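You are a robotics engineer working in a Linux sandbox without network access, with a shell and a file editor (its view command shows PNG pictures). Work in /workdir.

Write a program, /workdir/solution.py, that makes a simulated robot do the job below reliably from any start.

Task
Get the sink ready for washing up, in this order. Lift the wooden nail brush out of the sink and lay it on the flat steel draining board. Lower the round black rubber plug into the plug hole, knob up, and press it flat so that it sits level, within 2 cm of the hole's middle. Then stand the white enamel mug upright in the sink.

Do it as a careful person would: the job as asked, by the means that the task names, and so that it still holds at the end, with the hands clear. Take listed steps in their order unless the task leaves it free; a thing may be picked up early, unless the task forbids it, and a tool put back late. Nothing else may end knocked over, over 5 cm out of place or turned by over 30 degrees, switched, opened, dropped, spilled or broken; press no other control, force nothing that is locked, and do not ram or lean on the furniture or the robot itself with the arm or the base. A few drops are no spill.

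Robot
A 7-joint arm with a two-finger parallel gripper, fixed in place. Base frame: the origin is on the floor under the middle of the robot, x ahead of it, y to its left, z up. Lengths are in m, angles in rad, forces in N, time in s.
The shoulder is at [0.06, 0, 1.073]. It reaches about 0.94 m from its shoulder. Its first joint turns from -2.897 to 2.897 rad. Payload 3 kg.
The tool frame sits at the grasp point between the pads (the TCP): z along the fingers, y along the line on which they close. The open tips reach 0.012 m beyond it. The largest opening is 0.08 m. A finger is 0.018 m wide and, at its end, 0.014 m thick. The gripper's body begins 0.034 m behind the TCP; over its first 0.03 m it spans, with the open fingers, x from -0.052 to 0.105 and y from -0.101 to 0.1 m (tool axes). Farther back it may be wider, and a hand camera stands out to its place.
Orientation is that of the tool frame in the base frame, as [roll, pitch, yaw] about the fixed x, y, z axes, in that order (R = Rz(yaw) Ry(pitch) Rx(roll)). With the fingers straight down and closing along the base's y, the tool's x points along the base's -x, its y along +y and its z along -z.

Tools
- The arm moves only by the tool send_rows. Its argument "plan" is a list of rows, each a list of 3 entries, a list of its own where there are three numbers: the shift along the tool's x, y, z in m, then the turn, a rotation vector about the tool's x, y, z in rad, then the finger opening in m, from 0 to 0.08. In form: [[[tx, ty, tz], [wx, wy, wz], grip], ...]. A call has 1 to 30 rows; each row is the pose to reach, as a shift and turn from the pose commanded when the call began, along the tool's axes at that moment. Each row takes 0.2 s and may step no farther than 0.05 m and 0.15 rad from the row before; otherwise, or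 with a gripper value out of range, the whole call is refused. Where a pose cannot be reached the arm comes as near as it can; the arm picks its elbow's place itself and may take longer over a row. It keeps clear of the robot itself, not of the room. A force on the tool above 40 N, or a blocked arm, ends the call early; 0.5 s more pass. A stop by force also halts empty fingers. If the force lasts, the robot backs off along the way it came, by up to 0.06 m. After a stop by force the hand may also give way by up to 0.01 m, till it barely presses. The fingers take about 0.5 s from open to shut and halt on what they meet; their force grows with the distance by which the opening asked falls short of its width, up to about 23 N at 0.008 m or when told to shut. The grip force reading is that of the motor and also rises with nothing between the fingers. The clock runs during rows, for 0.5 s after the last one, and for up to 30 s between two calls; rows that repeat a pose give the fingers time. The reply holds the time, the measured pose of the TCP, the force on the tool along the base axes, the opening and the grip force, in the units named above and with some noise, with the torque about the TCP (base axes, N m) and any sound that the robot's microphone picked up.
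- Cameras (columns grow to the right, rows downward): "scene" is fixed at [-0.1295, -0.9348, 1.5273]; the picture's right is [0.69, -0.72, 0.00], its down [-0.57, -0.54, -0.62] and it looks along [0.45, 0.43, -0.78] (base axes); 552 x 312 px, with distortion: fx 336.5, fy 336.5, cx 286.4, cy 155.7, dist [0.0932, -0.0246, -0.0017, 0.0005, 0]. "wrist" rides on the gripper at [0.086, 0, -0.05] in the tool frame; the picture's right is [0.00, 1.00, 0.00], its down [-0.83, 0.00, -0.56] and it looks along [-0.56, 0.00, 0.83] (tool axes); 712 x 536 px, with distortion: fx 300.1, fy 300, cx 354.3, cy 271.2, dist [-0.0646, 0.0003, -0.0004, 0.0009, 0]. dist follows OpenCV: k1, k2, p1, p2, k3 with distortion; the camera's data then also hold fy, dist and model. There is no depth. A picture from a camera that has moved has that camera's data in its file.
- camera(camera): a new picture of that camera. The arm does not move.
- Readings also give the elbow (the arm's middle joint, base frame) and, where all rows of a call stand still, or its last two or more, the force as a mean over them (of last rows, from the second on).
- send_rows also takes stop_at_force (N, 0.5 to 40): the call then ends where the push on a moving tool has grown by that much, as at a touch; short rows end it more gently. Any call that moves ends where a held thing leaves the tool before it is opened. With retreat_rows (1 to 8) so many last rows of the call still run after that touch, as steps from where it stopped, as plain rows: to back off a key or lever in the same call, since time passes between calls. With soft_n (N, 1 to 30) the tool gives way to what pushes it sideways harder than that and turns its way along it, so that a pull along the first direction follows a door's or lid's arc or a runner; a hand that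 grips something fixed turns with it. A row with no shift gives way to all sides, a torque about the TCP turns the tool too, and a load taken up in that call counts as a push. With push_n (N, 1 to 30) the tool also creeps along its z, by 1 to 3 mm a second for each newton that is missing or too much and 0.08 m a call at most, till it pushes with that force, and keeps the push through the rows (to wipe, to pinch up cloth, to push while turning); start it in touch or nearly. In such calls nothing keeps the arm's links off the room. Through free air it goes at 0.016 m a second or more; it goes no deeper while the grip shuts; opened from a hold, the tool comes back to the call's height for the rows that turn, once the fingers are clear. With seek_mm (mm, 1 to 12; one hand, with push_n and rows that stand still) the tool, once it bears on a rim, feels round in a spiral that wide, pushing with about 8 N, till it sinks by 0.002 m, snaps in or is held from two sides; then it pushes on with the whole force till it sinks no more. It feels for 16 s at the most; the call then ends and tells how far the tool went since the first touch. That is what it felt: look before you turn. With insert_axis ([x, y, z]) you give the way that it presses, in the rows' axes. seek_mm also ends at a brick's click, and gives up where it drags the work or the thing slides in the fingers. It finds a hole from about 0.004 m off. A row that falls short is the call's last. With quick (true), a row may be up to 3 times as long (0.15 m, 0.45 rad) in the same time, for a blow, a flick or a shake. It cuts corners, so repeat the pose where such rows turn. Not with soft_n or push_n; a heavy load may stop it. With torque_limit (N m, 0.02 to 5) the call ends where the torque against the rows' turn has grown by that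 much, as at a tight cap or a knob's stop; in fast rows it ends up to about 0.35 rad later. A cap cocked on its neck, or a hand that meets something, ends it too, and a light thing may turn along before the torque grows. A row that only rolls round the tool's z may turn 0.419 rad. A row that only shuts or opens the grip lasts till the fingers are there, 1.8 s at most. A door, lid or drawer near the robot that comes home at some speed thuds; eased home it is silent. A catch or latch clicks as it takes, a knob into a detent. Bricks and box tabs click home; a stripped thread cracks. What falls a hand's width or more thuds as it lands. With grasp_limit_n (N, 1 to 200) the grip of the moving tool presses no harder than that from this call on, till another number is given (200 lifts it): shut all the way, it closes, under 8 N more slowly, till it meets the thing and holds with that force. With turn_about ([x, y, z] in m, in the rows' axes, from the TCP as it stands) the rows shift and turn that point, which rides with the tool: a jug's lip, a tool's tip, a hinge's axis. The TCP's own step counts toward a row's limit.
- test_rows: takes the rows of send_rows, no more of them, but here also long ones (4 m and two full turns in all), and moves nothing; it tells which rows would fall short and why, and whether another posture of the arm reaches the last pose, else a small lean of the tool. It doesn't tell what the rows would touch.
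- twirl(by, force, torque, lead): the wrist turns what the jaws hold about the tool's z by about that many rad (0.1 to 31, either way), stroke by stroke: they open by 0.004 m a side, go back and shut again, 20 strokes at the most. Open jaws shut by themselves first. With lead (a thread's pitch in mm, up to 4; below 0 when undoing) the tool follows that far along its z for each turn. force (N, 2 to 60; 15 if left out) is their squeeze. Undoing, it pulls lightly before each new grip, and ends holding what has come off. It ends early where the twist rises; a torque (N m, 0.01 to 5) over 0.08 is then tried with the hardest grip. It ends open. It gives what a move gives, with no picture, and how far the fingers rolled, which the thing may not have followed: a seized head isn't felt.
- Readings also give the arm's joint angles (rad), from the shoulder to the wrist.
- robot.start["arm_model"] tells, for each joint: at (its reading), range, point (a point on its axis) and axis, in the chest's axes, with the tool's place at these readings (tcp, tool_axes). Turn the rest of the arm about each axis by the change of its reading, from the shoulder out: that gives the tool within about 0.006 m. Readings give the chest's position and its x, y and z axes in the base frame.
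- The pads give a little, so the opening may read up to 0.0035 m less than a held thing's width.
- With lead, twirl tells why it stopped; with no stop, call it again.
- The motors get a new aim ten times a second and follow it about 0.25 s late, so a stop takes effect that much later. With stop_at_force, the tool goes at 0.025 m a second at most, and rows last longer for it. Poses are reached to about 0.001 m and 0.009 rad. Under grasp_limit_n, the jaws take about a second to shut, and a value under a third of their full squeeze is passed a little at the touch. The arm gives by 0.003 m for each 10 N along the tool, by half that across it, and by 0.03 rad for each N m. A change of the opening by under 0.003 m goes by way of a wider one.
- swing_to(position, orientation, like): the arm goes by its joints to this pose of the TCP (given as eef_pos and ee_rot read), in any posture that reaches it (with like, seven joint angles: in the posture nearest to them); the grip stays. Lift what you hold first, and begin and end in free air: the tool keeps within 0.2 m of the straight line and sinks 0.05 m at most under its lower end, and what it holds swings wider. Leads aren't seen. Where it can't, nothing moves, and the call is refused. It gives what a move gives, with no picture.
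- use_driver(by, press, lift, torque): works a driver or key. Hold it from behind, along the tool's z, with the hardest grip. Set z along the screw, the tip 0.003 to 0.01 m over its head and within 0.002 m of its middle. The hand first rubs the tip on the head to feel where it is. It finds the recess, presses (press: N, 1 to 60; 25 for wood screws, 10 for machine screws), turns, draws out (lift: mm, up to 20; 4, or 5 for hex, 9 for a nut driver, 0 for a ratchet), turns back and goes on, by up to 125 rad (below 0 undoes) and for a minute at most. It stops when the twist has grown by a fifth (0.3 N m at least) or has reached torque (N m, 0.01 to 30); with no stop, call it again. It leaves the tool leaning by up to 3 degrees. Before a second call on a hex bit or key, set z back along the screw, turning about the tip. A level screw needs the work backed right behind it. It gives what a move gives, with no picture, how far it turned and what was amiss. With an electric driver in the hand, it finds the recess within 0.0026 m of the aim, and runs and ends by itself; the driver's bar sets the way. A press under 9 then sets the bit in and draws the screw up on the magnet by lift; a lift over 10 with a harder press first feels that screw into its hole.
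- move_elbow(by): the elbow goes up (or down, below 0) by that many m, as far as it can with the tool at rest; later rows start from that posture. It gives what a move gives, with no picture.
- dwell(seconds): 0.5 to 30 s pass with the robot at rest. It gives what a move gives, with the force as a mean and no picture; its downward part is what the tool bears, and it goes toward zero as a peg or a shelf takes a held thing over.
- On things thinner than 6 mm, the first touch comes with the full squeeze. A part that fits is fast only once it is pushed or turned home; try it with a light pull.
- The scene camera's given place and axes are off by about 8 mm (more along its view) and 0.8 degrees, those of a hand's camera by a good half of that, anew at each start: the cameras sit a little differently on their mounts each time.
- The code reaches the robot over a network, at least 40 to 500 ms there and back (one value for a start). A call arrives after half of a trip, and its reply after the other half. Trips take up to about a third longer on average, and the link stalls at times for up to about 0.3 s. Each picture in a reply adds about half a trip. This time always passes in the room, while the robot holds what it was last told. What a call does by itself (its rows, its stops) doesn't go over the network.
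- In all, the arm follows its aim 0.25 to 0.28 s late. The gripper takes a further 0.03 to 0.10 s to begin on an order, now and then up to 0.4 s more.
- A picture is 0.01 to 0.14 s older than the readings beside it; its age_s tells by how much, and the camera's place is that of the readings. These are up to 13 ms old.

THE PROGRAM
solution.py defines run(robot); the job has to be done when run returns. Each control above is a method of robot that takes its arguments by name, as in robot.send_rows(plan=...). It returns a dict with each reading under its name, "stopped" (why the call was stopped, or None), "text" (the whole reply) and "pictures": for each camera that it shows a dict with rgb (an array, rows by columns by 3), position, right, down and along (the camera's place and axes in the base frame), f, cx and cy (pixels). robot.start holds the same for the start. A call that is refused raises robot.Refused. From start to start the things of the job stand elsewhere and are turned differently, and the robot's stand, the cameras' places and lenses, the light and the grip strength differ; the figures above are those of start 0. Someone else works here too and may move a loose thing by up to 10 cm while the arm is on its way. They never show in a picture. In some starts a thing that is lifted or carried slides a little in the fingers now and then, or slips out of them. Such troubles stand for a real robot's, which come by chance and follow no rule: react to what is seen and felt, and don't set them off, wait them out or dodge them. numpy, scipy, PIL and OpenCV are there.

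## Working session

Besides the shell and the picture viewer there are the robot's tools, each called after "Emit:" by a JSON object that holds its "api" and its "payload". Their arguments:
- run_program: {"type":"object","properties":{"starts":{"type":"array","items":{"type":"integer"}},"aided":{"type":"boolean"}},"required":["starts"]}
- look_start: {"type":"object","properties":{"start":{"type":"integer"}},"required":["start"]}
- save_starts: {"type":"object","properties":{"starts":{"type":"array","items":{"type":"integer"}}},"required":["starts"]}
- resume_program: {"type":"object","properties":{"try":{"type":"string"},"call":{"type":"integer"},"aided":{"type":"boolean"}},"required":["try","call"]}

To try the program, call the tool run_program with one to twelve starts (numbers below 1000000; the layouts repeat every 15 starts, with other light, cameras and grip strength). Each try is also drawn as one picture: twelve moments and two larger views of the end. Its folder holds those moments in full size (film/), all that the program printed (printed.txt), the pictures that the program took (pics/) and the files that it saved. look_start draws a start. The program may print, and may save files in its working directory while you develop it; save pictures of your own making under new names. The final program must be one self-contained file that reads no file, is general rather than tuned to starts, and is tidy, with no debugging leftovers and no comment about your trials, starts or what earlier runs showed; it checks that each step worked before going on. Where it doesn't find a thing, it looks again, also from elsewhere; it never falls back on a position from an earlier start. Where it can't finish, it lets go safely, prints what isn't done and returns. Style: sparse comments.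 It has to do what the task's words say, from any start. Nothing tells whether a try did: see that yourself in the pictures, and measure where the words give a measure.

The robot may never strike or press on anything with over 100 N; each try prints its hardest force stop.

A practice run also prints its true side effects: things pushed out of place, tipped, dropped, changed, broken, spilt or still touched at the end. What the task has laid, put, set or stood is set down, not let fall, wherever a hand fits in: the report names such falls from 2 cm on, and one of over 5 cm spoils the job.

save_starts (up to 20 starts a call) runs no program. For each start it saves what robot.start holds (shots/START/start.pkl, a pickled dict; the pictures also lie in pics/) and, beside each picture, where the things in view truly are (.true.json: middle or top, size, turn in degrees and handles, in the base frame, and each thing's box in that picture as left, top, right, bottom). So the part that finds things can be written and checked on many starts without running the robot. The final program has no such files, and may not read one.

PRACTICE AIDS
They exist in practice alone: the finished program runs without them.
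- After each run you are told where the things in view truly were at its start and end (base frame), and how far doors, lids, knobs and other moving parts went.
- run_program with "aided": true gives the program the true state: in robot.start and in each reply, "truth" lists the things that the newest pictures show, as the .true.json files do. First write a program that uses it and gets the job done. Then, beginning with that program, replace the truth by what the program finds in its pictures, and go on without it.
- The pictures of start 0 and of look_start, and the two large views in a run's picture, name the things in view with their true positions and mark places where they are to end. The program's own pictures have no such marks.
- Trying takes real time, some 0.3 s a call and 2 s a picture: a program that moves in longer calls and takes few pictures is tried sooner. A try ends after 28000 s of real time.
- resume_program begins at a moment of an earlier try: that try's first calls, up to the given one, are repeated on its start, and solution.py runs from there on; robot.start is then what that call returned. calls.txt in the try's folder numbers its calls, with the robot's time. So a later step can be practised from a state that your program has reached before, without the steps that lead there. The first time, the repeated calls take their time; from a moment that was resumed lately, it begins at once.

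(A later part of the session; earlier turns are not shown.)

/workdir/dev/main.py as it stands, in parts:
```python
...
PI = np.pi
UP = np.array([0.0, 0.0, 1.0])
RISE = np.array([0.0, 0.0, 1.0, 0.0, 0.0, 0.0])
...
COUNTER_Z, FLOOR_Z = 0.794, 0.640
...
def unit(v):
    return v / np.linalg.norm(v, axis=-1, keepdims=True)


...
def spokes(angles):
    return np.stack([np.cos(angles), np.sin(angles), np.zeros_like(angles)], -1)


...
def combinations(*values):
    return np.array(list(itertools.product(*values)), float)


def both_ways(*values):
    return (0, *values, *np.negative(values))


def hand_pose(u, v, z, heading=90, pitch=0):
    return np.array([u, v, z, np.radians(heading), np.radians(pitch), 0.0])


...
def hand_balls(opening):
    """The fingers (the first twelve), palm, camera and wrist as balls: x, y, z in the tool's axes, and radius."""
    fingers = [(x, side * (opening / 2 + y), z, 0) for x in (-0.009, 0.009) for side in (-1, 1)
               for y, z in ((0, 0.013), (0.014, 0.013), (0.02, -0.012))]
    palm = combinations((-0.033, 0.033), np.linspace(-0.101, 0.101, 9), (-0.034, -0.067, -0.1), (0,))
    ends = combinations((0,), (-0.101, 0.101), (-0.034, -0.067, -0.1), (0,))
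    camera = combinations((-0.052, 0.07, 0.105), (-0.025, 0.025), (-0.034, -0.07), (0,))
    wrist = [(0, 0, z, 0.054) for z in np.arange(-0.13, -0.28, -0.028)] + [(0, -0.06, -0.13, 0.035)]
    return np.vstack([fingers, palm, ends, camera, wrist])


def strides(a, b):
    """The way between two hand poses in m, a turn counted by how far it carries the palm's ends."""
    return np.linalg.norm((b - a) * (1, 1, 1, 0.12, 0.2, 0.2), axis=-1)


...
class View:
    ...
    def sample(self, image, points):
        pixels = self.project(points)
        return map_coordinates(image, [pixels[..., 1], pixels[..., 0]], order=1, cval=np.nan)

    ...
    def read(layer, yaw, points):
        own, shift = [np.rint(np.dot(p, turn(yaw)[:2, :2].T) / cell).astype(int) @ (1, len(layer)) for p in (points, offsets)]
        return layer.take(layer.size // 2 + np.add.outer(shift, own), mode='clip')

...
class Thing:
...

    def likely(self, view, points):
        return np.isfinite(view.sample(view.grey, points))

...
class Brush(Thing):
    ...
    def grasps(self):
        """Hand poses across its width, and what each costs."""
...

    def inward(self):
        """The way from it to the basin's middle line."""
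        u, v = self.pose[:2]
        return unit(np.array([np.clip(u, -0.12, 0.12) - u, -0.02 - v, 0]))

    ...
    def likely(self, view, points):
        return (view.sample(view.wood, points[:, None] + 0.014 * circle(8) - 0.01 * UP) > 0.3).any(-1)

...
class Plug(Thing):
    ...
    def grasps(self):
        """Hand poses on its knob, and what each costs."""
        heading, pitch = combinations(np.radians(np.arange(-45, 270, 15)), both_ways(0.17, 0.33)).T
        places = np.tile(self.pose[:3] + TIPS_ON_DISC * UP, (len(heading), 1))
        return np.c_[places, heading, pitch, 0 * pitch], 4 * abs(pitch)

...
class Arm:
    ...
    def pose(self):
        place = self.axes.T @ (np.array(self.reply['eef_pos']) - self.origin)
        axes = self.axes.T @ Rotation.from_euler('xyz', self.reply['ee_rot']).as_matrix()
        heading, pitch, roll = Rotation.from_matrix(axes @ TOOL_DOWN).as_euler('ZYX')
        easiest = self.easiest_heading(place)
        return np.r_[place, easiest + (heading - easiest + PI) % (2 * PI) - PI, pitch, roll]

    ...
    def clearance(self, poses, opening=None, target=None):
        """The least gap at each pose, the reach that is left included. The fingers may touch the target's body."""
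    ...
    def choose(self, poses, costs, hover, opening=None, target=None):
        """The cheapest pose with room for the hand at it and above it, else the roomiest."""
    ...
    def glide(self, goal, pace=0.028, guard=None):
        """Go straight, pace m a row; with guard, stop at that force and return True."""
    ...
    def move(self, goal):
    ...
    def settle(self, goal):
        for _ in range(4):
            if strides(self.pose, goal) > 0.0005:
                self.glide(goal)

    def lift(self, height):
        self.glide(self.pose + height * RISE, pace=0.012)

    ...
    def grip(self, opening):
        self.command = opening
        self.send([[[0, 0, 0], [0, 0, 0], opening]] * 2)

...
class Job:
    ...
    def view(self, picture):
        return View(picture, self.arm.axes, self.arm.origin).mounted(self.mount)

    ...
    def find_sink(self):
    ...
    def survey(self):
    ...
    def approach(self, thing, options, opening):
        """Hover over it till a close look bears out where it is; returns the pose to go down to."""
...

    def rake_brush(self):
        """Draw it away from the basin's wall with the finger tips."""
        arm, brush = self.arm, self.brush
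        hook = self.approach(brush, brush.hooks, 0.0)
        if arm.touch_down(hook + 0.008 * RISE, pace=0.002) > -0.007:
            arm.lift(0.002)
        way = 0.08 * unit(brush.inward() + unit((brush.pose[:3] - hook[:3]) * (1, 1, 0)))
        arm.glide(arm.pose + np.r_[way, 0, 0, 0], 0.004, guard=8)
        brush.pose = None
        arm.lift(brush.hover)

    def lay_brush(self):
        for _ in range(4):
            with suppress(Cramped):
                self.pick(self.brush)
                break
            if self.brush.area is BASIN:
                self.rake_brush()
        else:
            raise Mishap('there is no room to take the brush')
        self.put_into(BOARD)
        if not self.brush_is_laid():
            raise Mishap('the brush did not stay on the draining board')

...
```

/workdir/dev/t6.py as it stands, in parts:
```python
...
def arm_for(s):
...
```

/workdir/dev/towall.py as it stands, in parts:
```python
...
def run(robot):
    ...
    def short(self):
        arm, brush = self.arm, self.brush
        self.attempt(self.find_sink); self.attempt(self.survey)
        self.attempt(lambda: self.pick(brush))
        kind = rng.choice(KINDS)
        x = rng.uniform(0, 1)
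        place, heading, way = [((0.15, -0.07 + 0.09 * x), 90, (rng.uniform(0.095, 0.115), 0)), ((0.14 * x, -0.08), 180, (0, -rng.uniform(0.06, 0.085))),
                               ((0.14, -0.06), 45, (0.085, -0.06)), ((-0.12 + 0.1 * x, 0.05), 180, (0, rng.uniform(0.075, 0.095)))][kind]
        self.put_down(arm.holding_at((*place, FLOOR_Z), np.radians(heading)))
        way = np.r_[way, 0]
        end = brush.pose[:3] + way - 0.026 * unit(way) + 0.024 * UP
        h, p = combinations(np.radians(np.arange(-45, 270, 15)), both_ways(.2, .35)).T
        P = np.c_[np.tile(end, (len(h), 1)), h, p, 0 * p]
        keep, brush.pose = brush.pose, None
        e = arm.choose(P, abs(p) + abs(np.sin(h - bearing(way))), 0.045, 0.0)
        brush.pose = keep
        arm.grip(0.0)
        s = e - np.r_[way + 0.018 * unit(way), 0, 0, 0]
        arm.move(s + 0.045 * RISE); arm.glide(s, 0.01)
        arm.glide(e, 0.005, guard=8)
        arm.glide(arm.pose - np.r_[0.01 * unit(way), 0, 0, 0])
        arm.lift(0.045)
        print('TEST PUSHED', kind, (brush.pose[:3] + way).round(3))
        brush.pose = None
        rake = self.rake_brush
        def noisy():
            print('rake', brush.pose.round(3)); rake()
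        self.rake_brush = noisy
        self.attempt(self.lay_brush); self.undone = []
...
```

Emit:
{"api": "run_program", "payload": {"starts": [66,67,68,69,70,71], "aided": true}}

```text
start 66: the program ran to its end; ended at 66 s after 26 calls; force stops 0; side effects: none; picture: runs/016_start66/film.png
truly, at the start (base frame, m): nail brush middle [0.379, 0.586, 0.657], turned -45.0 degrees; draining board top [0.693, 0.191, 0.794], turned -45.0 degrees; sink plug middle [0.594, 0.177, 0.808], turned -45.0 degrees; plug hole top [0.37, 0.577, 0.632], turned -45.0 degrees; enamel mug middle [0.693, 0.229, 0.834], turned 39.0 degrees; sink top [0.379, 0.586, 0.64], turned -45.0 degrees
truly, at the end (base frame, m): nail brush middle [0.382, 0.469, 0.657], turned -45.0 degrees; draining board top [0.693, 0.191, 0.794], turned -45.0 degrees; sink plug middle [0.594, 0.177, 0.808], turned -45.0 degrees; plug hole top [0.37, 0.577, 0.632], turned -45.0 degrees; enamel mug middle [0.693, 0.229, 0.834], turned 39.0 degrees; sink top [0.379, 0.586, 0.64], turned -45.0 degrees; sink drawer middle [0.665, 0.141, 0.68], slid to 0.0 (shut 0.0, open 0.33); hand gel pump middle [0.914, 0.379, 1.019], slid to -0.0 (shut 0.0, open 0.012); dish soap cap middle [0.872, 0.43, 0.964], turned -57.0 degrees; foam soap pump middle [0.977, 0.332, 0.947], slid to -0.0 (shut 0.0, open 0.014); hand gel bottle middle [0.918, 0.382, 0.896], turned -45.0 degrees; dish soap bottle middle [0.872, 0.43, 0.876], turned -57.0 degrees
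truly, parts that move: tap spout turns from 0 (shut) to 40 (open) degrees: 0 at the start, 0 to 0 on the way, 0 at the end; tap lever turns from 0 (shut) to 80 (open) degrees: -0 at the start, -0 to -0 on the way, -0 at the end; sink drawer slides from 0 (shut) to 330 (open) mm: 0 at the start, 0 to 0 on the way, 0 at the end; hand gel pump slides from 0 (shut) to 12 (open) mm: -0 at the start, -0 to -0 on the way, -0 at the end; foam soap pump slides from 0 (shut) to 14 (open) mm: -0 at the start, -0 to -0 on the way, -0 at the end; centre sink door turns from 0 (shut) to 100 (open) degrees: 0 at the start, 0 to 0 on the way, 0 at the end
Giving up: there is no room for the hand.
Not done: the brush is not laid on the draining board; the plug is not pressed into the plug hole; the mug is not standing in the sink.

start 67: the program ran to its end; ended at 142 s after 62 calls; force stops 0; side effects: none; picture: runs/016_start67/film.png
truly, at the start (base frame, m): nail brush middle [0.682, 0.196, 0.657], turned -90.0 degrees; draining board top [0.625, -0.305, 0.794], turned -90.0 degrees; sink plug middle [0.545, -0.245, 0.808], turned -90.0 degrees; plug hole top [0.67, 0.196, 0.632], turned -90.0 degrees; enamel mug middle [0.676, -0.286, 0.834], turned 1.0 degrees; sink top [0.682, 0.196, 0.64], turned -90.0 degrees; tap spout middle [0.802, 0.1, 0.961], turned to 0.0 degrees (shut 0.0, open 40.0)
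truly, at the end (base frame, m): draining board top [0.625, -0.305, 0.794], turned -90.0 degrees; sink plug middle [0.545, -0.245, 0.808], turned -90.0 degrees; plug hole top [0.67, 0.196, 0.632], turned -90.0 degrees; enamel mug middle [0.676, -0.286, 0.834], turned 1.0 degrees; sink top [0.682, 0.196, 0.64], turned -90.0 degrees; sink drawer middle [0.57, -0.321, 0.68], slid to 0.0 (shut 0.0, open 0.33); hand gel pump middle [0.914, -0.329, 1.019], slid to -0.0 (shut 0.0, open 0.012); dish soap cap middle [0.921, -0.263, 0.964], turned -102.0 degrees; foam soap pump middle [0.925, -0.406, 0.947], slid to -0.0 (shut 0.0, open 0.014); hand gel bottle middle [0.919, -0.33, 0.896], turned -90.0 degrees; dish soap bottle middle [0.921, -0.263, 0.876], turned -102.0 degrees
truly, parts that move: tap spout turns from 0 (shut) to 40 (open) degrees: 0 at the start, 0 to 0 on the way, 0 at the end; tap lever turns from 0 (shut) to 80 (open) degrees: -0 at the start, -0 to -0 on the way, -0 at the end; sink drawer slides from 0 (shut) to 330 (open) mm: 0 at the start, 0 to 0 on the way, 0 at the end; hand gel pump slides from 0 (shut) to 12 (open) mm: -0 at the start, -0 to -0 on the way, -0 at the end; foam soap pump slides from 0 (shut) to 14 (open) mm: -0 at the start, -0 to -0 on the way, -0 at the end
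TEST PUSHED 0 [0.261 0.005 0.64 ]
rake [0.26  0.004 0.64  1.552]
Trying again: there is no room for the hand.
rake [0.26  0.004 0.64  1.552]
Trying again: there is no room for the hand.
rake [0.26  0.004 0.64  1.552]
Trying again: there is no room for the hand.
rake [0.26  0.004 0.64  1.552]
Trying again: there is no room for the hand.
rake [0.26  0.004 0.64  1.552]
Trying again: there is no room for the hand.
rake [0.26  0.004 0.64  1.552]
Trying again: there is no room for the hand.
Giving up: it went wrong too often.
Not done: the brush is not laid on the draining board; the plug is not pressed into the plug hole; the mug is not standing in the sink.

start 68: the program ran to its end; ended at 175 s after 72 calls; force stops 0; side effects: none; picture: runs/016_start68/film.png
truly, at the start (base frame, m): nail brush middle [0.682, 0.196, 0.657], turned -90.0 degrees; draining board top [0.625, -0.305, 0.794], turned -90.0 degrees; sink plug middle [0.545, -0.245, 0.808], turned -90.0 degrees; plug hole top [0.67, 0.196, 0.632], turned -90.0 degrees; enamel mug middle [0.495, -0.398, 0.834], turned 114.0 degrees; sink top [0.682, 0.196, 0.64], turned -90.0 degrees; tap spout middle [0.802, 0.1, 0.961], turned to 0.0 degrees (shut 0.0, open 40.0)
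truly, at the end (base frame, m): nail brush middle [0.705, -0.202, 0.811], turned 0.0 degrees; draining board top [0.625, -0.305, 0.794], turned -90.0 degrees; sink plug middle [0.545, -0.245, 0.808], turned -90.0 degrees; plug hole top [0.67, 0.196, 0.632], turned -90.0 degrees; enamel mug middle [0.495, -0.398, 0.834], turned 114.0 degrees; sink top [0.682, 0.196, 0.64], turned -90.0 degrees; sink drawer middle [0.57, -0.321, 0.68], slid to 0.0 (shut 0.0, open 0.33); hand gel pump middle [0.914, -0.329, 1.019], slid to -0.0 (shut 0.0, open 0.012); dish soap cap middle [0.921, -0.263, 0.964], turned -102.0 degrees; foam soap pump middle [0.925, -0.407, 0.947], slid to -0.0 (shut 0.0, open 0.014); hand gel bottle middle [0.919, -0.33, 0.896], turned -90.0 degrees; dish soap bottle middle [0.921, -0.263, 0.876], turned -102.0 degrees
truly, parts that move: tap spout turns from 0 (shut) to 40 (open) degrees: 0 at the start, 0 to 0 on the way, 0 at the end; tap lever turns from 0 (shut) to 80 (open) degrees: -0 at the start, -0 to -0 on the way, -0 at the end; sink drawer slides from 0 (shut) to 330 (open) mm: 0 at the start, 0 to 0 on the way, 0 at the end; hand gel pump slides from 0 (shut) to 12 (open) mm: -0 at the start, -0 to -0 on the way, -0 at the end; foam soap pump slides from 0 (shut) to 14 (open) mm: -0 at the start, -0 to -0 on the way, -0 at the end
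TEST PUSHED 3 [-0.032  0.129  0.64 ]
rake [-0.033  0.128  0.64   0.   ]
The sink is ready.

start 69: the program ran to its end; ended at 79 s after 31 calls; force stops 0; side effects: none; picture: runs/016_start69/film.png
truly, at the start (base frame, m): nail brush middle [0.379, 0.656, 0.657], turned -45.0 degrees; draining board top [0.693, 0.262, 0.794], turned -45.0 degrees; sink plug middle [0.594, 0.247, 0.808], turned -45.0 degrees; plug hole top [0.371, 0.648, 0.632], turned -45.0 degrees; enamel mug middle [0.713, 0.437, 0.834], turned 144.0 degrees; sink top [0.379, 0.656, 0.64], turned -45.0 degrees
truly, at the end (base frame, m): nail brush middle [0.453, 0.542, 0.657], turned -135.0 degrees; draining board top [0.693, 0.262, 0.794], turned -45.0 degrees; sink plug middle [0.594, 0.247, 0.808], turned -45.0 degrees; plug hole top [0.371, 0.648, 0.632], turned -45.0 degrees; enamel mug middle [0.713, 0.437, 0.834], turned 144.0 degrees; sink top [0.379, 0.656, 0.64], turned -45.0 degrees; sink drawer middle [0.666, 0.211, 0.68], slid to 0.0 (shut 0.0, open 0.33); hand gel pump middle [0.914, 0.449, 1.019], slid to -0.0 (shut 0.0, open 0.012); dish soap cap middle [0.873, 0.501, 0.964], turned -57.0 degrees; foam soap pump middle [0.977, 0.402, 0.947], slid to -0.0 (shut 0.0, open 0.014); hand gel bottle middle [0.918, 0.452, 0.896], turned -45.0 degrees; dish soap bottle middle [0.873, 0.501, 0.876], turned -57.0 degrees
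truly, parts that move: tap spout turns from 0 (shut) to 40 (open) degrees: 0 at the start, 0 to 0 on the way, 0 at the end; tap lever turns from 0 (shut) to 80 (open) degrees: -0 at the start, -0 to -0 on the way, -0 at the end; sink drawer slides from 0 (shut) to 330 (open) mm: 0 at the start, 0 to 0 on the way, 0 at the end; hand gel pump slides from 0 (shut) to 12 (open) mm: -0 at the start, -0 to -0 on the way, -0 at the end; foam soap pump slides from 0 (shut) to 14 (open) mm: -0 at the start, -0 to -0 on the way, -0 at the end; centre sink door turns from 0 (shut) to 100 (open) degrees: 0 at the start, 0 to 0 on the way, 0 at the end
Giving up: there is no room for the hand.
Not done: the brush is not laid on the draining board; the plug is not pressed into the plug hole; the mug is not standing in the sink.

start 70: the program ran to its end; ended at 72 s after 26 calls; force stops 0; side effects: none; picture: runs/016_start70/film.png
truly, at the start (base frame, m): nail brush middle [0.732, 0.146, 0.657], turned -90.0 degrees; draining board top [0.675, -0.355, 0.794], turned -90.0 degrees; sink plug middle [0.643, -0.263, 0.808], turned -90.0 degrees; plug hole top [0.72, 0.146, 0.632], turned -90.0 degrees; enamel mug middle [0.613, -0.466, 0.834], turned 103.0 degrees; sink top [0.732, 0.146, 0.64], turned -90.0 degrees
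truly, at the end (base frame, m): nail brush middle [0.784, 0.224, 0.657], turned -90.0 degrees; draining board top [0.675, -0.355, 0.794], turned -90.0 degrees; sink plug middle [0.643, -0.263, 0.808], turned -90.0 degrees; plug hole top [0.72, 0.146, 0.632], turned -90.0 degrees; enamel mug middle [0.613, -0.466, 0.834], turned 103.0 degrees; sink top [0.732, 0.146, 0.64], turned -90.0 degrees; sink drawer middle [0.62, -0.371, 0.68], slid to 0.0 (shut 0.0, open 0.33); hand gel pump middle [0.964, -0.379, 1.019], slid to -0.0 (shut 0.0, open 0.012); dish soap cap middle [0.971, -0.313, 0.964], turned -102.0 degrees; foam soap pump middle [0.975, -0.457, 0.947], slid to -0.0 (shut 0.0, open 0.014); hand gel bottle middle [0.969, -0.38, 0.896], turned -90.0 degrees; dish soap bottle middle [0.971, -0.313, 0.876], turned -102.0 degrees
truly, parts that move: tap spout turns from 0 (shut) to 40 (open) degrees: 0 at the start, 0 to 0 on the way, 0 at the end; tap lever turns from 0 (shut) to 80 (open) degrees: -0 at the start, -0 to -0 on the way, -0 at the end; sink drawer slides from 0 (shut) to 330 (open) mm: 0 at the start, 0 to 0 on the way, 0 at the end; hand gel pump slides from 0 (shut) to 12 (open) mm: -0 at the start, -0 to -0 on the way, -0 at the end; foam soap pump slides from 0 (shut) to 14 (open) mm: -0 at the start, -0 to -0 on the way, -0 at the end; stickered sink door turns from 0 (shut) to 88 (open) degrees: 0 at the start, 0 to 0 on the way, 0 at the end
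Giving up: there is no room for the hand.
Not done: the brush is not laid on the draining board; the plug is not pressed into the plug hole; the mug is not standing in the sink.

start 71: the program ran to its end; ended at 188 s after 89 calls; force stops 0; side effects: none; picture: runs/016_start71/film.png
truly, at the start (base frame, m): nail brush middle [0.55, -0.344, 0.657], turned -135.0 degrees; draining board top [0.156, -0.658, 0.794], turned -135.0 degrees; sink plug middle [0.112, -0.673, 0.808], turned 134.0 degrees; plug hole top [0.542, -0.335, 0.632], turned -135.0 degrees; enamel mug middle [0.255, -0.611, 0.834], turned 26.0 degrees; sink top [0.55, -0.344, 0.64], turned -135.0 degrees; tap spout middle [0.567, -0.497, 0.961], turned to 0.0 degrees (shut 0.0, open 40.0)
truly, at the end (base frame, m): nail brush middle [0.669, -0.423, 0.657], turned -118.0 degrees; draining board top [0.156, -0.658, 0.794], turned -135.0 degrees; sink plug middle [0.112, -0.673, 0.808], turned 134.0 degrees; plug hole top [0.542, -0.335, 0.632], turned -135.0 degrees; enamel mug middle [0.255, -0.611, 0.834], turned 26.0 degrees; sink top [0.55, -0.344, 0.64], turned -135.0 degrees; sink drawer middle [0.105, -0.63, 0.68], slid to 0.0 (shut 0.0, open 0.33); hand gel pump middle [0.343, -0.879, 1.019], slid to -0.0 (shut 0.0, open 0.012); dish soap cap middle [0.395, -0.837, 0.964], turned -147.0 degrees; foam soap pump middle [0.296, -0.941, 0.947], slid to -0.0 (shut 0.0, open 0.014); hand gel bottle middle [0.346, -0.883, 0.896], turned -135.0 degrees; dish soap bottle middle [0.395, -0.837, 0.876], turned -147.0 degrees
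truly, parts that move: tap spout turns from 0 (shut) to 40 (open) degrees: 0 at the start, 0 to 0 on the way, 0 at the end; tap lever turns from 0 (shut) to 80 (open) degrees: -0 at the start, -0 to -0 on the way, -0 at the end; sink drawer slides from 0 (shut) to 330 (open) mm: 0 at the start, 0 to 0 on the way, 0 at the end; hand gel pump slides from 0 (shut) to 12 (open) mm: -0 at the start, -0 to -0 on the way, -0 at the end; foam soap pump slides from 0 (shut) to 14 (open) mm: -0 at the start, -0 to -0 on the way, -0 at the end
TEST PUSHED 3 [-0.065  0.138  0.64 ]
rake [-0.067  0.148  0.64   0.044]
rake [-0.052  0.146  0.64   0.144]
rake [-0.031  0.148  0.64   0.245]
Trying again: there is no room for the hand.
rake [-0.031  0.148  0.64   0.245]
Trying again: there is no room for the hand.
rake [-0.031  0.148  0.64   0.245]
Trying again: there is no room for the hand.
rake [-0.031  0.148  0.64   0.245]
Trying again: there is no room for the hand.
rake [-0.031  0.148  0.64   0.245]
Trying again: there is no room for the hand.
rake [-0.031  0.148  0.64   0.245]
Trying again: there is no room for the hand.
Giving up: it went wrong too often.
Not done: the brush is not laid on the draining board; the plug is not pressed into the plug hole; the mug is not standing in the sink.
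```

```bash
cd /workdir && cat dev/probe.py; ls runs/016_start68/film runs/016_start71/film; grep -n -A14 "find brush \[-0.06" runs/016_start71/trace.txt | head -60
```

```text
def work(self):
    self.find_sink(); self.survey()
    arm = self.arm
    arm.grip(0.0)
    def probe(name, start, way, far):
        try:
            arm.move(start)
            touched = arm.glide(start + far * np.r_[way, 0, 0, 0, 0], 0.003, guard=3)
            p = arm.pose
            print(name, 'TOUCH' if touched else 'free', p[:3].round(4), np.degrees(p[3:]).round(0), 'model gap %.4f' % arm.clearance(p[None])[0], arm.reply['moment'])
        except Mishap as m:
            print(name, m, arm.pose.round(3))
        with suppress(Mishap):
            arm.glide(start)
    for z in (0.66, 0.70, 0.74):
        probe('right palm end', hand_pose(0.155, -0.02, z, 90), (1, 0), 0.08)
    probe('right back', hand_pose(0.2, -0.04, 0.66, 180), (1, 0), 0.09)
    probe('right back lean', hand_pose(0.21, -0.04, 0.686, 180, -30), (1, 0), 0.08)
    probe('right camera', hand_pose(0.15, -0.04, 0.66, 0), (1, 0), 0.07)
    for z in (0.66, 0.70):
        probe('front palm end', hand_pose(0.12, -0.06, z, 180), (0, -1), 0.07)
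    probe('front back', hand_pose(0.12, -0.09, 0.66, 90), (0, -1), 0.09)
    probe('corner', hand_pose(0.17, -0.08, 0.66, 135), (0.707, -0.707), 0.09)
    probe('rear palm end', hand_pose(-0.12, 0.03, 0.66, 180, 0), (0, 1), 0.08)
    probe('left palm end', hand_pose(-0.15, -0.02, 0.66, 90), (-1, 0), 0.08)
Job.work = work
runs/016_start68/film:
00_0s.png
01_14s.png
02_27s.png
03_46s.png
04_60s.png
05_73s.png
06_88s.png
07_101s.png
08_118s.png
09_145s.png
10_165s.png
11_175s.png

runs/016_start71/film:
00_0s.png
01_14s.png
02_32s.png
03_45s.png
04_67s.png
05_80s.png
06_98s.png
07_110s.png
08_132s.png
09_149s.png
10_178s.png
11_188s.png
41:  58.0 find brush [-0.0649, 0.0499, 0.64, 0.0] 0.82 terr [0.8 0.3] tilt 0 cpu 0.9
42-  58.0 choose [-0.0649, 0.1122, 0.664, 90.0, -11.5, -0.0] cpu 0.0
43-  60.5 grip 0.0 0.0 33.3
44-  65.4 glide [-0.0649, 0.0059, 0.74, 90.0, -11.5, 0.0] err [0.4, 0.1, 0.7, -2.0, -0.0, 1.6]  [-1.1, 0.4, 0.9] 0.0
45-  66.6 glide [-0.0649, 0.0059, 0.709, 90.0, -11.5, 0.0] err [-0.6, -0.2, -1.2, -2.0, -0.0, 1.6]  [-0.1, -0.2, 0.5] 0.0
46-  68.4 glide [-0.0649, 0.0059, 0.664, 90.0, -11.5, -0.0] err [-0.3, 1.4, 0.3, -2.0, 0.0, 0.4]  [1.1, -0.7, 0.3] 0.0
47-  73.4 glide [-0.0649, 0.1122, 0.664, 90.0, -11.5, -0.0] err [-0.3, -0.9, 0.3, 7.0, 1.0, -0.4]  [-0.4, -0.4, -0.1] 0.0
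48-  74.4 glide [-0.0651, 0.1013, 0.6643, 90.4, -11.4, -0.0] err [-0.4, 0.7, 0.1, 0.0, -2.0, -0.0]  [-0.5, -0.4, 0.7] 0.0
49-  76.0 glide [-0.0656, 0.102, 0.7094, 90.4, -11.5, -0.0] err [1.0, 0.1, -1.2, 0.0, 2.0, 0.0]  [-0.2, -0.7, -0.8] 0.0
50-  77.4 grip 0.08 0.0796 0.1
51-  80.3 glide [0.0, -0.11, 0.86, 90.4, -11.4, -0.0] err [-0.8, 0.1, -0.2, 0.0, -2.0, -0.0]  [-0.3, 0.0, 0.1] 0.0796
52-  81.7 glide [0.0, -0.11, 0.9, 90.0, 0.0, 0.0] err [0.9, -1.1, 0.9, 0.0, -2.0, -7.6]  [0.2, 0.0, 0.2] 0.0796
53-  81.7 pic 8
54:  81.7 find brush [-0.0672, 0.1484, 0.64, 2.5] 0.87 terr [-0.4  9. ] tilt 0 cpu 0.7
55-  81.7 find brush None 0.00  cpu 0.0
56:  81.7 find brush [-0.0672, 0.1484, 0.64, 2.5] 0.87 terr [-0.4  9. ] tilt 0 cpu 0.9
57-  84.6 grip 0.08 0.0796 0.0
58-  86.8 grip 0.08 0.0796 0.1
59-  86.8 choose [-0.1332, 0.1455, 0.672, 90.0, -22.9, 0.0] cpu 0.2
60-  88.9 glide [-0.02, -0.06, 0.86, 90.0, -22.9, 0.0] err [-1.4, 1.6, 1.0, -3.0, 2.0, 3.6]  [0.6, 0.3, -0.4] 0.0796
61-  91.7 glide [-0.1332, 0.1455, 0.749, 90.0, -22.9, 0.0] err [2.3, -1.1, -1.8, -4.0, 4.0, 1.6]  [0.3, 0.1, 0.4] 0.0796
62-  91.7 pic 9
63:  91.7 find brush [-0.068, 0.1375, 0.64, 0.4] 0.83 terr [-1.2 -1.9] tilt 0 cpu 0.8
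64-  91.7 choose [-0.134, 0.1371, 0.672, 90.0, -11.5, 0.0] cpu 0.2
65-  94.5 glide [-0.134, 0.1371, 0.733, 90.0, -11.5, 0.0] err [-1.9, 1.6, 0.9, 3.0, -2.0, -1.6]  [-0.5, -0.8, -0.2] 0.0796
66-  94.5 pic 10
67:  94.5 find brush [-0.0679, 0.1373, 0.64, 0.4] 0.83 terr [-1.  -2.1] tilt 0 cpu 0.6
68-  94.5 choose [-0.1339, 0.1368, 0.672, 90.0, -11.5, 0.0] cpu 0.1
69-  96.8 grip 0.0 0.0 23.4
70-  97.8 glide [-0.1339, 0.1368, 0.717, 90.0, -11.5, 0.0] err [-0.3, -0.3, -0.4, 3.0, -2.0, -1.6]  [0.1, 0.7, 0.4] 0.0
71- 103.2 glide [-0.1339, 0.1368, 0.672, 90.0, -11.5, 0.0] err [0.2, -1.3, 0.2, -2.0, 1.0, 3.6]  [0.1, -0.1, -0.3] 0.0
72- 103.2 touch_down above -7.8
73- 108.2 glide [-0.077, 0.0791, 0.6722, 89.9, -11.4, 0.2] err [-0.2, -0.1, 1.8, 0.0, 0.0, 0.0]  [-0.4, 0.3, 0.7] 0.0
74- 109.8 glide [-0.0772, 0.079, 0.719, 89.9, -11.4, 0.2] err [-0.1, 0.4, -2.4, 0.0, 0.0, 0.0]  [0.1, 0.2, 0.5] 0.0
75- 111.2 grip 0.08 0.08 0.1
76- 114.0 glide [0.0, -0.11, 0.9, 90.0, 0.0, 0.0] err [-0.3, -0.1, 1.0, 0.0, -3.0, -0.4]  [-0.5, 0.0, -0.5] 0.08
77- 114.0 pic 11
78- 114.0 find brush [-0.052, 0.1463, 0.64, 8.2] 0.88 terr [-1.4  7.5] tilt 0 cpu 0.7
79- 114.0 find brush None 0.00  cpu 0.0
80- 114.0 find brush [-0.052, 0.1463, 0.64, 8.2] 0.88 terr [-1.4  7.5] tilt 0 cpu 0.7
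81- 116.6 grip 0.08 0.08 0.0
```

View /workdir/runs/016_start68/film.png

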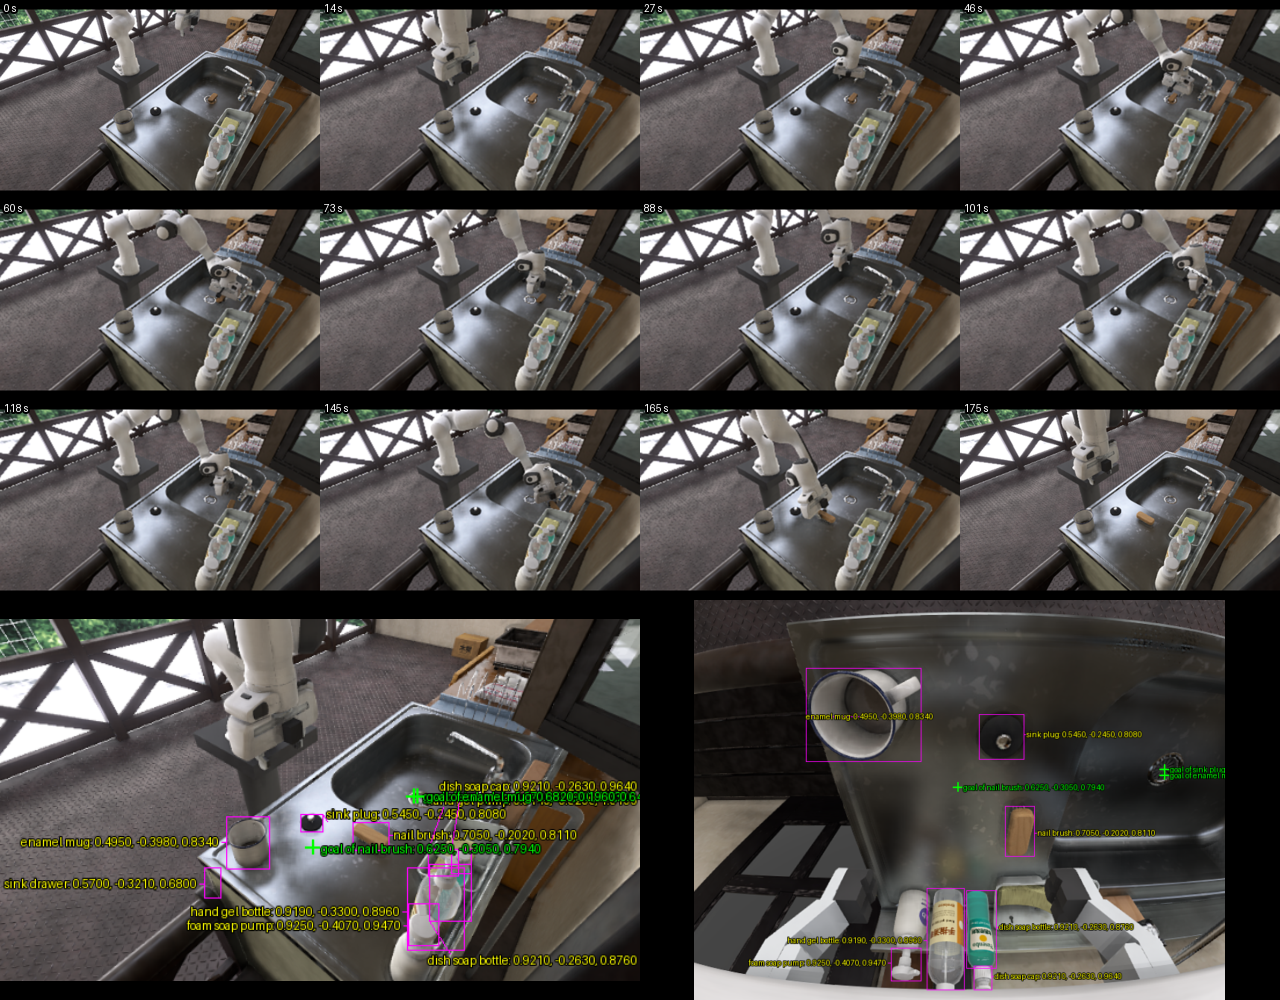

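```bash
cd /workdir && cat > dev/probe2.py <<'E'


def work(self):
    self.find_sink(); self.survey()
    arm = self.arm
    arm.grip(0.0)
    def probe(name, start, way, far):
        try:
            arm.move(start)
            touched = arm.glide(start + far * np.r_[way, 0, 0, 0, 0], 0.002, guard=3) or arm.glide(start + (far + 0.03) * np.r_[way, 0, 0, 0, 0], 0.002, guard=3)
            p = arm.pose
            print(name, 'TOUCH' if touched else 'free', p[:3].round(4), np.degrees(p[3:]).round(0), 'model gap %.4f' % arm.clearance(p[None])[0], arm.reply['moment'])
        except Mishap as m:
            print(name, m, arm.pose.round(3))
        with suppress(Mishap):
            arm.glide(start)
    probe('back 0', hand_pose(0.225, -0.02, 0.68, 0), (1, 0), 0.05)
    probe('back 12', hand_pose(0.23, -0.02, 0.68, 0, -12), (1, 0), 0.05)
    probe('back 23', hand_pose(0.24, -0.02, 0.68, 0, -23), (1, 0), 0.05)
    probe('back 32', hand_pose(0.245, -0.02, 0.68, 0, -32), (1, 0), 0.05)
    probe('back 23 skew', hand_pose(0.23, -0.02, 0.68, 15, -23), (1, 0), 0.05)
    probe('back 23 skew', hand_pose(0.23, -0.02, 0.68, -15, -23), (1, 0), 0.05)
Job.work = work
E
cat dev/main.py dev/probe2.py > solution.py; python - <<'E'
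from PIL import Image
im=Image.open('/workdir/runs/016_start68/film/11_175s.png'); print(im.size)
w,h=im.size
im.crop((int(.3*w),0,int(.56*w),int(.5*h))).resize((860,930),Image.LANCZOS).save('/tmp/hand.png')
E
```

```text
(640, 400)
```

Emit:
{"api": "run_program", "payload": {"starts": [67], "aided": true}}

```text
start 67: the program ran to its end; ended at 104 s after 33 calls; force stops 0; side effects: none; picture: runs/017_start67/film.png
truly, at the start (base frame, m): nail brush middle [0.682, 0.196, 0.657], turned -90.0 degrees; draining board top [0.625, -0.305, 0.794], turned -90.0 degrees; sink plug middle [0.545, -0.245, 0.808], turned -90.0 degrees; plug hole top [0.67, 0.196, 0.632], turned -90.0 degrees; enamel mug middle [0.676, -0.286, 0.834], turned 1.0 degrees; sink top [0.682, 0.196, 0.64], turned -90.0 degrees; tap spout middle [0.802, 0.1, 0.961], turned to 0.0 degrees (shut 0.0, open 40.0)
truly, at the end (base frame, m): nail brush middle [0.682, 0.196, 0.657], turned -90.0 degrees; draining board top [0.625, -0.305, 0.794], turned -90.0 degrees; sink plug middle [0.545, -0.245, 0.808], turned -90.0 degrees; plug hole top [0.67, 0.196, 0.632], turned -90.0 degrees; enamel mug middle [0.676, -0.286, 0.834], turned 1.0 degrees; sink top [0.682, 0.196, 0.64], turned -90.0 degrees; sink drawer middle [0.57, -0.321, 0.68], slid to 0.0 (shut 0.0, open 0.33); hand gel pump middle [0.914, -0.329, 1.019], slid to -0.0 (shut 0.0, open 0.012); dish soap cap middle [0.921, -0.263, 0.964], turned -102.0 degrees; foam soap pump middle [0.925, -0.406, 0.947], slid to -0.0 (shut 0.0, open 0.014); hand gel bottle middle [0.919, -0.33, 0.896], turned -90.0 degrees; dish soap bottle middle [0.921, -0.263, 0.876], turned -102.0 degrees
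truly, parts that move: tap spout turns from 0 (shut) to 40 (open) degrees: 0 at the start, 0 to 0 on the way, 0 at the end; tap lever turns from 0 (shut) to 80 (open) degrees: -0 at the start, -0 to -0 on the way, -0 at the end; sink drawer slides from 0 (shut) to 330 (open) mm: 0 at the start, 0 to 0 on the way, 0 at the end; hand gel pump slides from 0 (shut) to 12 (open) mm: -0 at the start, -0 to -0 on the way, -0 at the end; foam soap pump slides from 0 (shut) to 14 (open) mm: -0 at the start, -0 to -0 on the way, -0 at the end
back 0 TOUCH [ 0.255  -0.0195  0.6807] [ 0. -0.  0.] model gap -0.0049 [-0.05, -0.01, -0.05]
back 12 TOUCH [ 0.2664 -0.0202  0.6804] [  0. -12.   0.] model gap -0.0073 [-0.05, -0.01, 0.02]
back 23 TOUCH [ 0.2788 -0.02    0.6803] [  0. -23.   0.] model gap -0.0091 [-0.03, -0.02, -0.02]
back 32 TOUCH [ 0.2872 -0.0208  0.6804] [  0. -32.  -0.] model gap -0.0089 [-0.01, 0.0, -0.02]
back 23 skew TOUCH [ 0.2758 -0.0192  0.6801] [ 15. -23.  -0.] model gap -0.0153 [-0.03, -0.04, 0.01]
back 23 skew TOUCH [ 0.2758 -0.0195  0.6798] [-15. -23.  -0.] model gap -0.0149 [-0.01, -0.04, 0.01]
Not done: the brush is not laid on the draining board; the plug is not pressed into the plug hole; the mug is not standing in the sink.
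```

View /tmp/hand.png

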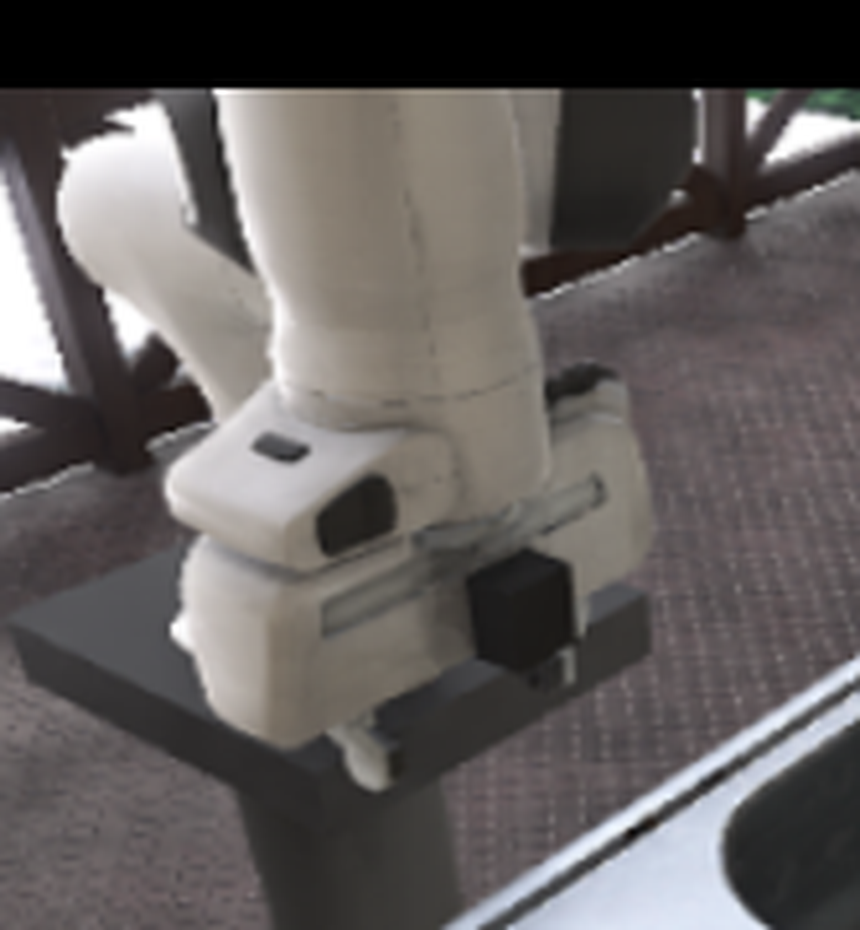

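```bash
cd /workdir/dev && python - <<'E'
s=open('main.py').read()
old=s[s.index("    palm = combinations((-0.033, 0.033)"):s.index("def strides")]
new='''    palm = [(x, y, z, 0) for half, z in ((0.024, -0.034), (0.033, -0.067), (0.033, -0.1))
            for x in (-half, 0, half) for y in np.linspace(-0.101, 0.101, 9 if x else 2)]
    camera = combinations((0.07, 0.105), (-0.025, 0.025), (-0.034, -0.07), (0,))
    box = combinations((-0.053,), (-0.017, 0.017), (-0.042, -0.075), (0,))
    wrist = [(0, 0, z, 0.054) for z in np.arange(-0.13, -0.28, -0.028)] + [(0, -0.06, -0.13, 0.035)]
    return np.vstack([fingers, palm, camera, box, wrist])


'''
s=s.replace(old,new)
a=s.index("    def inward(self):"); b=s.index("    def likely(self, view, points):\n        return (view.sample(view.wood")
s=s[:a]+'''    def behind(self):
        """The way across it that leads away from the basin's middle line."""
        u, v, _, yaw = self.pose
        across = spokes(yaw + PI / 2)
        return across * np.copysign(1, across @ (u - np.clip(u, -0.12, 0.12), v + 0.02, 0))

    def hooks(self):
        """Hand poses with the shut fingers just over its far edge, and what each costs."""
        heading, pitch, shift, reach = combinations(
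            np.radians(np.arange(-60, 290, 10)), both_ways(0.2, 0.4, 0.58), both_ways(0.025), (0.01, 0.017, 0.024)).T
        places = self.pose[:3] + np.outer(shift, spokes(self.pose[3])) + np.outer(reach, self.behind()) + 0.054 * UP
        return np.c_[places, heading, pitch, 0 * pitch], abs(pitch) + 5 * abs(shift) - 60 * reach

'''+s[b:]
a=s.index("    def rake_brush(self):"); b=s.index("    def lay_brush(self):")
s=s[:a]+'''    def rake_brush(self):
        """Feel a way behind it with the finger tips and draw it away from the basin's wall."""
        arm, brush = self.arm, self.brush
        hook = self.approach(brush, brush.hooks, 0.0)
        behind = np.r_[brush.behind(), 0, 0, 0]
        arm.glide(hook, 0.004, guard=4)
        for way, length in ((behind, 0.018), (-RISE, 0.02)):
            if arm.glide(arm.pose + length * way, 0.0015, guard=3):
                arm.settle(arm.pose - 0.002 * way)
        arm.glide(arm.pose - 0.1 * behind, 0.004, guard=8)
        brush.pose = None
        arm.lift(brush.hover)

'''+s[b:]
open('main.py','w').write(s)
E
cat > t16.py <<'E'
from t6 import *
for s in (0,3,7,9,11):
    arm,th=arm_for(s); b=th[0]; out=[]
    for pose in ([0.262,-0.01,FLOOR_Z,PI/2],[0.262,0.06,FLOOR_Z,PI/2],[0.262,-0.08,FLOOR_Z,PI/2],[0.24,-0.01,FLOOR_Z,PI/2],[0.25,-0.01,FLOOR_Z,PI/2+.3],[0.1,-0.172,FLOOR_Z,0],[-0.05,0.15,FLOOR_Z,0],[0.1,0.15,FLOOR_Z,0],[0.24,-0.13,FLOOR_Z,PI/4],[0.24,0.11,FLOOR_Z,-PI/4]):
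        b.pose=np.array(pose)
        try: g=arm.choose(*b.grasps(),b.hover,b.opening,b); can='grasp'
        except Mishap:
            try:
                g=arm.choose(*b.hooks(),b.hover,0.0,b); can='hook %.3f %d/%d gap %.3f open %.3f'%((g[:3]-b.pose[:3])@b.behind(),*np.degrees(g[3:5]),arm.clearance(g[None],0.0,b)[0],arm.clearance(g[None]+b.hover*RISE,0.0)[0])
            except Mishap: can='NONE'
        print(s,np.round(pose,2),can)
E
python t16.py 0
```

```text
0 [ 0.26 -0.01  0.64  1.57] hook 0.010 0/-33 gap 0.012 open 0.017
0 [0.26 0.06 0.64 1.57] hook 0.010 10/-33 gap 0.010 open 0.015
0 [ 0.26 -0.08  0.64  1.57] hook 0.010 0/-33 gap 0.012 open 0.017
0 [ 0.24 -0.01  0.64  1.57] hook 0.024 10/-33 gap 0.018 open 0.023
0 [ 0.25 -0.01  0.64  1.87] hook 0.024 0/-33 gap 0.011 open 0.017
0 [ 0.1  -0.17  0.64  0.  ] hook 0.010 260/-33 gap 0.011 open 0.016
0 [-0.05  0.15  0.64  0.  ] hook 0.010 90/-33 gap 0.015 open 0.020
0 [0.1  0.15 0.64 0.  ] NONE
0 [ 0.24 -0.13  0.64  0.79] NONE
0 [ 0.24  0.11  0.64 -0.79] NONE
3 [ 0.26 -0.01  0.64  1.57] hook 0.010 0/-33 gap 0.012 open 0.017
3 [0.26 0.06 0.64 1.57] hook 0.010 10/-33 gap 0.010 open 0.015
3 [ 0.26 -0.08  0.64  1.57] hook 0.010 -10/-33 gap 0.010 open 0.015
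3 [ 0.24 -0.01  0.64  1.57] hook 0.024 10/-33 gap 0.014 open 0.017
3 [ 0.25 -0.01  0.64  1.87] hook 0.024 0/-33 gap 0.011 open 0.017
3 [ 0.1  -0.17  0.64  0.  ] hook 0.010 260/-33 gap 0.011 open 0.016
3 [-0.05  0.15  0.64  0.  ] hook 0.010 90/-33 gap 0.015 open 0.020
3 [0.1  0.15 0.64 0.  ] NONE
3 [ 0.24 -0.13  0.64  0.79] NONE
3 [ 0.24  0.11  0.64 -0.79] NONE
7 [ 0.26 -0.01  0.64  1.57] hook 0.010 0/-33 gap 0.012 open 0.017
7 [0.26 0.06 0.64 1.57] hook 0.010 10/-33 gap 0.010 open 0.015
7 [ 0.26 -0.08  0.64  1.57] hook 0.010 -10/-33 gap 0.010 open 0.015
7 [ 0.24 -0.01  0.64  1.57] hook 0.024 0/-33 gap 0.020 open 0.021
7 [ 0.25 -0.01  0.64  1.87] hook 0.024 0/-33 gap 0.011 open 0.017
7 [ 0.1  -0.17  0.64  0.  ] hook 0.010 260/-33 gap 0.011 open 0.016
7 [-0.05  0.15  0.64  0.  ] hook 0.010 90/-33 gap 0.015 open 0.020
7 [0.1  0.15 0.64 0.  ] NONE
7 [ 0.24 -0.13  0.64  0.79] NONE
7 [ 0.24  0.11  0.64 -0.79] NONE
9 [ 0.26 -0.01  0.64  1.57] hook 0.010 0/-33 gap 0.012 open 0.017
9 [0.26 0.06 0.64 1.57] hook 0.010 10/-33 gap 0.010 open 0.015
9 [ 0.26 -0.08  0.64  1.57] NONE
9 [ 0.24 -0.01  0.64  1.57] hook 0.024 0/-33 gap 0.020 open 0.021
9 [ 0.25 -0.01  0.64  1.87] hook 0.024 0/-33 gap 0.011 open 0.017
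9 [ 0.1  -0.17  0.64  0.  ] hook 0.010 260/-33 gap 0.011 open 0.016
9 [-0.05  0.15  0.64  0.  ] NONE
9 [0.1  0.15 0.64 0.  ] NONE
9 [ 0.24 -0.13  0.64  0.79] NONE
9 [ 0.24  0.11  0.64 -0.79] NONE
11 [ 0.26 -0.01  0.64  1.57] hook 0.010 0/-33 gap 0.012 open 0.017
11 [0.26 0.06 0.64 1.57] hook 0.010 10/-33 gap 0.010 open 0.015
11 [ 0.26 -0.08  0.64  1.57] hook 0.010 0/-33 gap 0.012 open 0.017
11 [ 0.24 -0.01  0.64  1.57] hook 0.024 10/-33 gap 0.018 open 0.023
11 [ 0.25 -0.01  0.64  1.87] hook 0.024 0/-33 gap 0.011 open 0.017
11 [ 0.1  -0.17  0.64  0.  ] hook 0.010 260/-33 gap 0.011 open 0.016
11 [-0.05  0.15  0.64  0.  ] hook 0.010 90/-33 gap 0.015 open 0.020
11 [0.1  0.15 0.64 0.  ] NONE
11 [ 0.24 -0.13  0.64  0.79] NONE
11 [ 0.24  0.11  0.64 -0.79] NONE
```

```bash
cd /workdir/dev && python - <<'E'
s=open('main.py').read()
old=s[s.index("        arm, brush = self.arm, self.brush\n        hook = self.approach"):s.index("        arm.glide(hook, 0.004, guard=4)")]
new='''        arm, brush = self.arm, self.brush

        def hooks():
            poses, costs = brush.hooks()
            free = arm.clearance(poses - np.r_[0.08 * brush.behind() + 0.02 * UP, 0, 0, 0], 0.0, brush) > 0.005
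            return poses[free], costs[free]

        hook = self.approach(brush, hooks, 0.0)
        behind = np.r_[brush.behind(), 0, 0, 0]
'''
s=s.replace(old,new)
open('main.py','w').write(s)
s=open('towall.py').read()
s=s.replace("end = brush.pose[:3] + way - 0.026 * unit(way) + 0.024 * UP","end = brush.pose[:3] + way - 0.046 * unit(way) + 0.026 * UP")
s=s.replace("both_ways(.2, .35)).T","both_ways(.2, .35, .45)).T")
s=s.replace("s = e - np.r_[way + 0.018 * unit(way), 0, 0, 0]","e = e + np.r_[0.02 * unit(way), 0, 0, 0]\n        s = e - np.r_[way + 0.018 * unit(way), 0, 0, 0]")
s=s.replace("arm.move(s + 0.045 * RISE); arm.glide(s, 0.01)","arm.move(s + 0.045 * RISE); arm.glide(s, 0.004, guard=4)")
open('towall.py','w').write(s)
E
cd .. && (cat dev/main.py dev/debug.py dev/towall.py; echo "KINDS=[0,0,0,1,3]") > solution.py && python -c "import ast;ast.parse(open('solution.py').read())"
```

```text
(no output)
```

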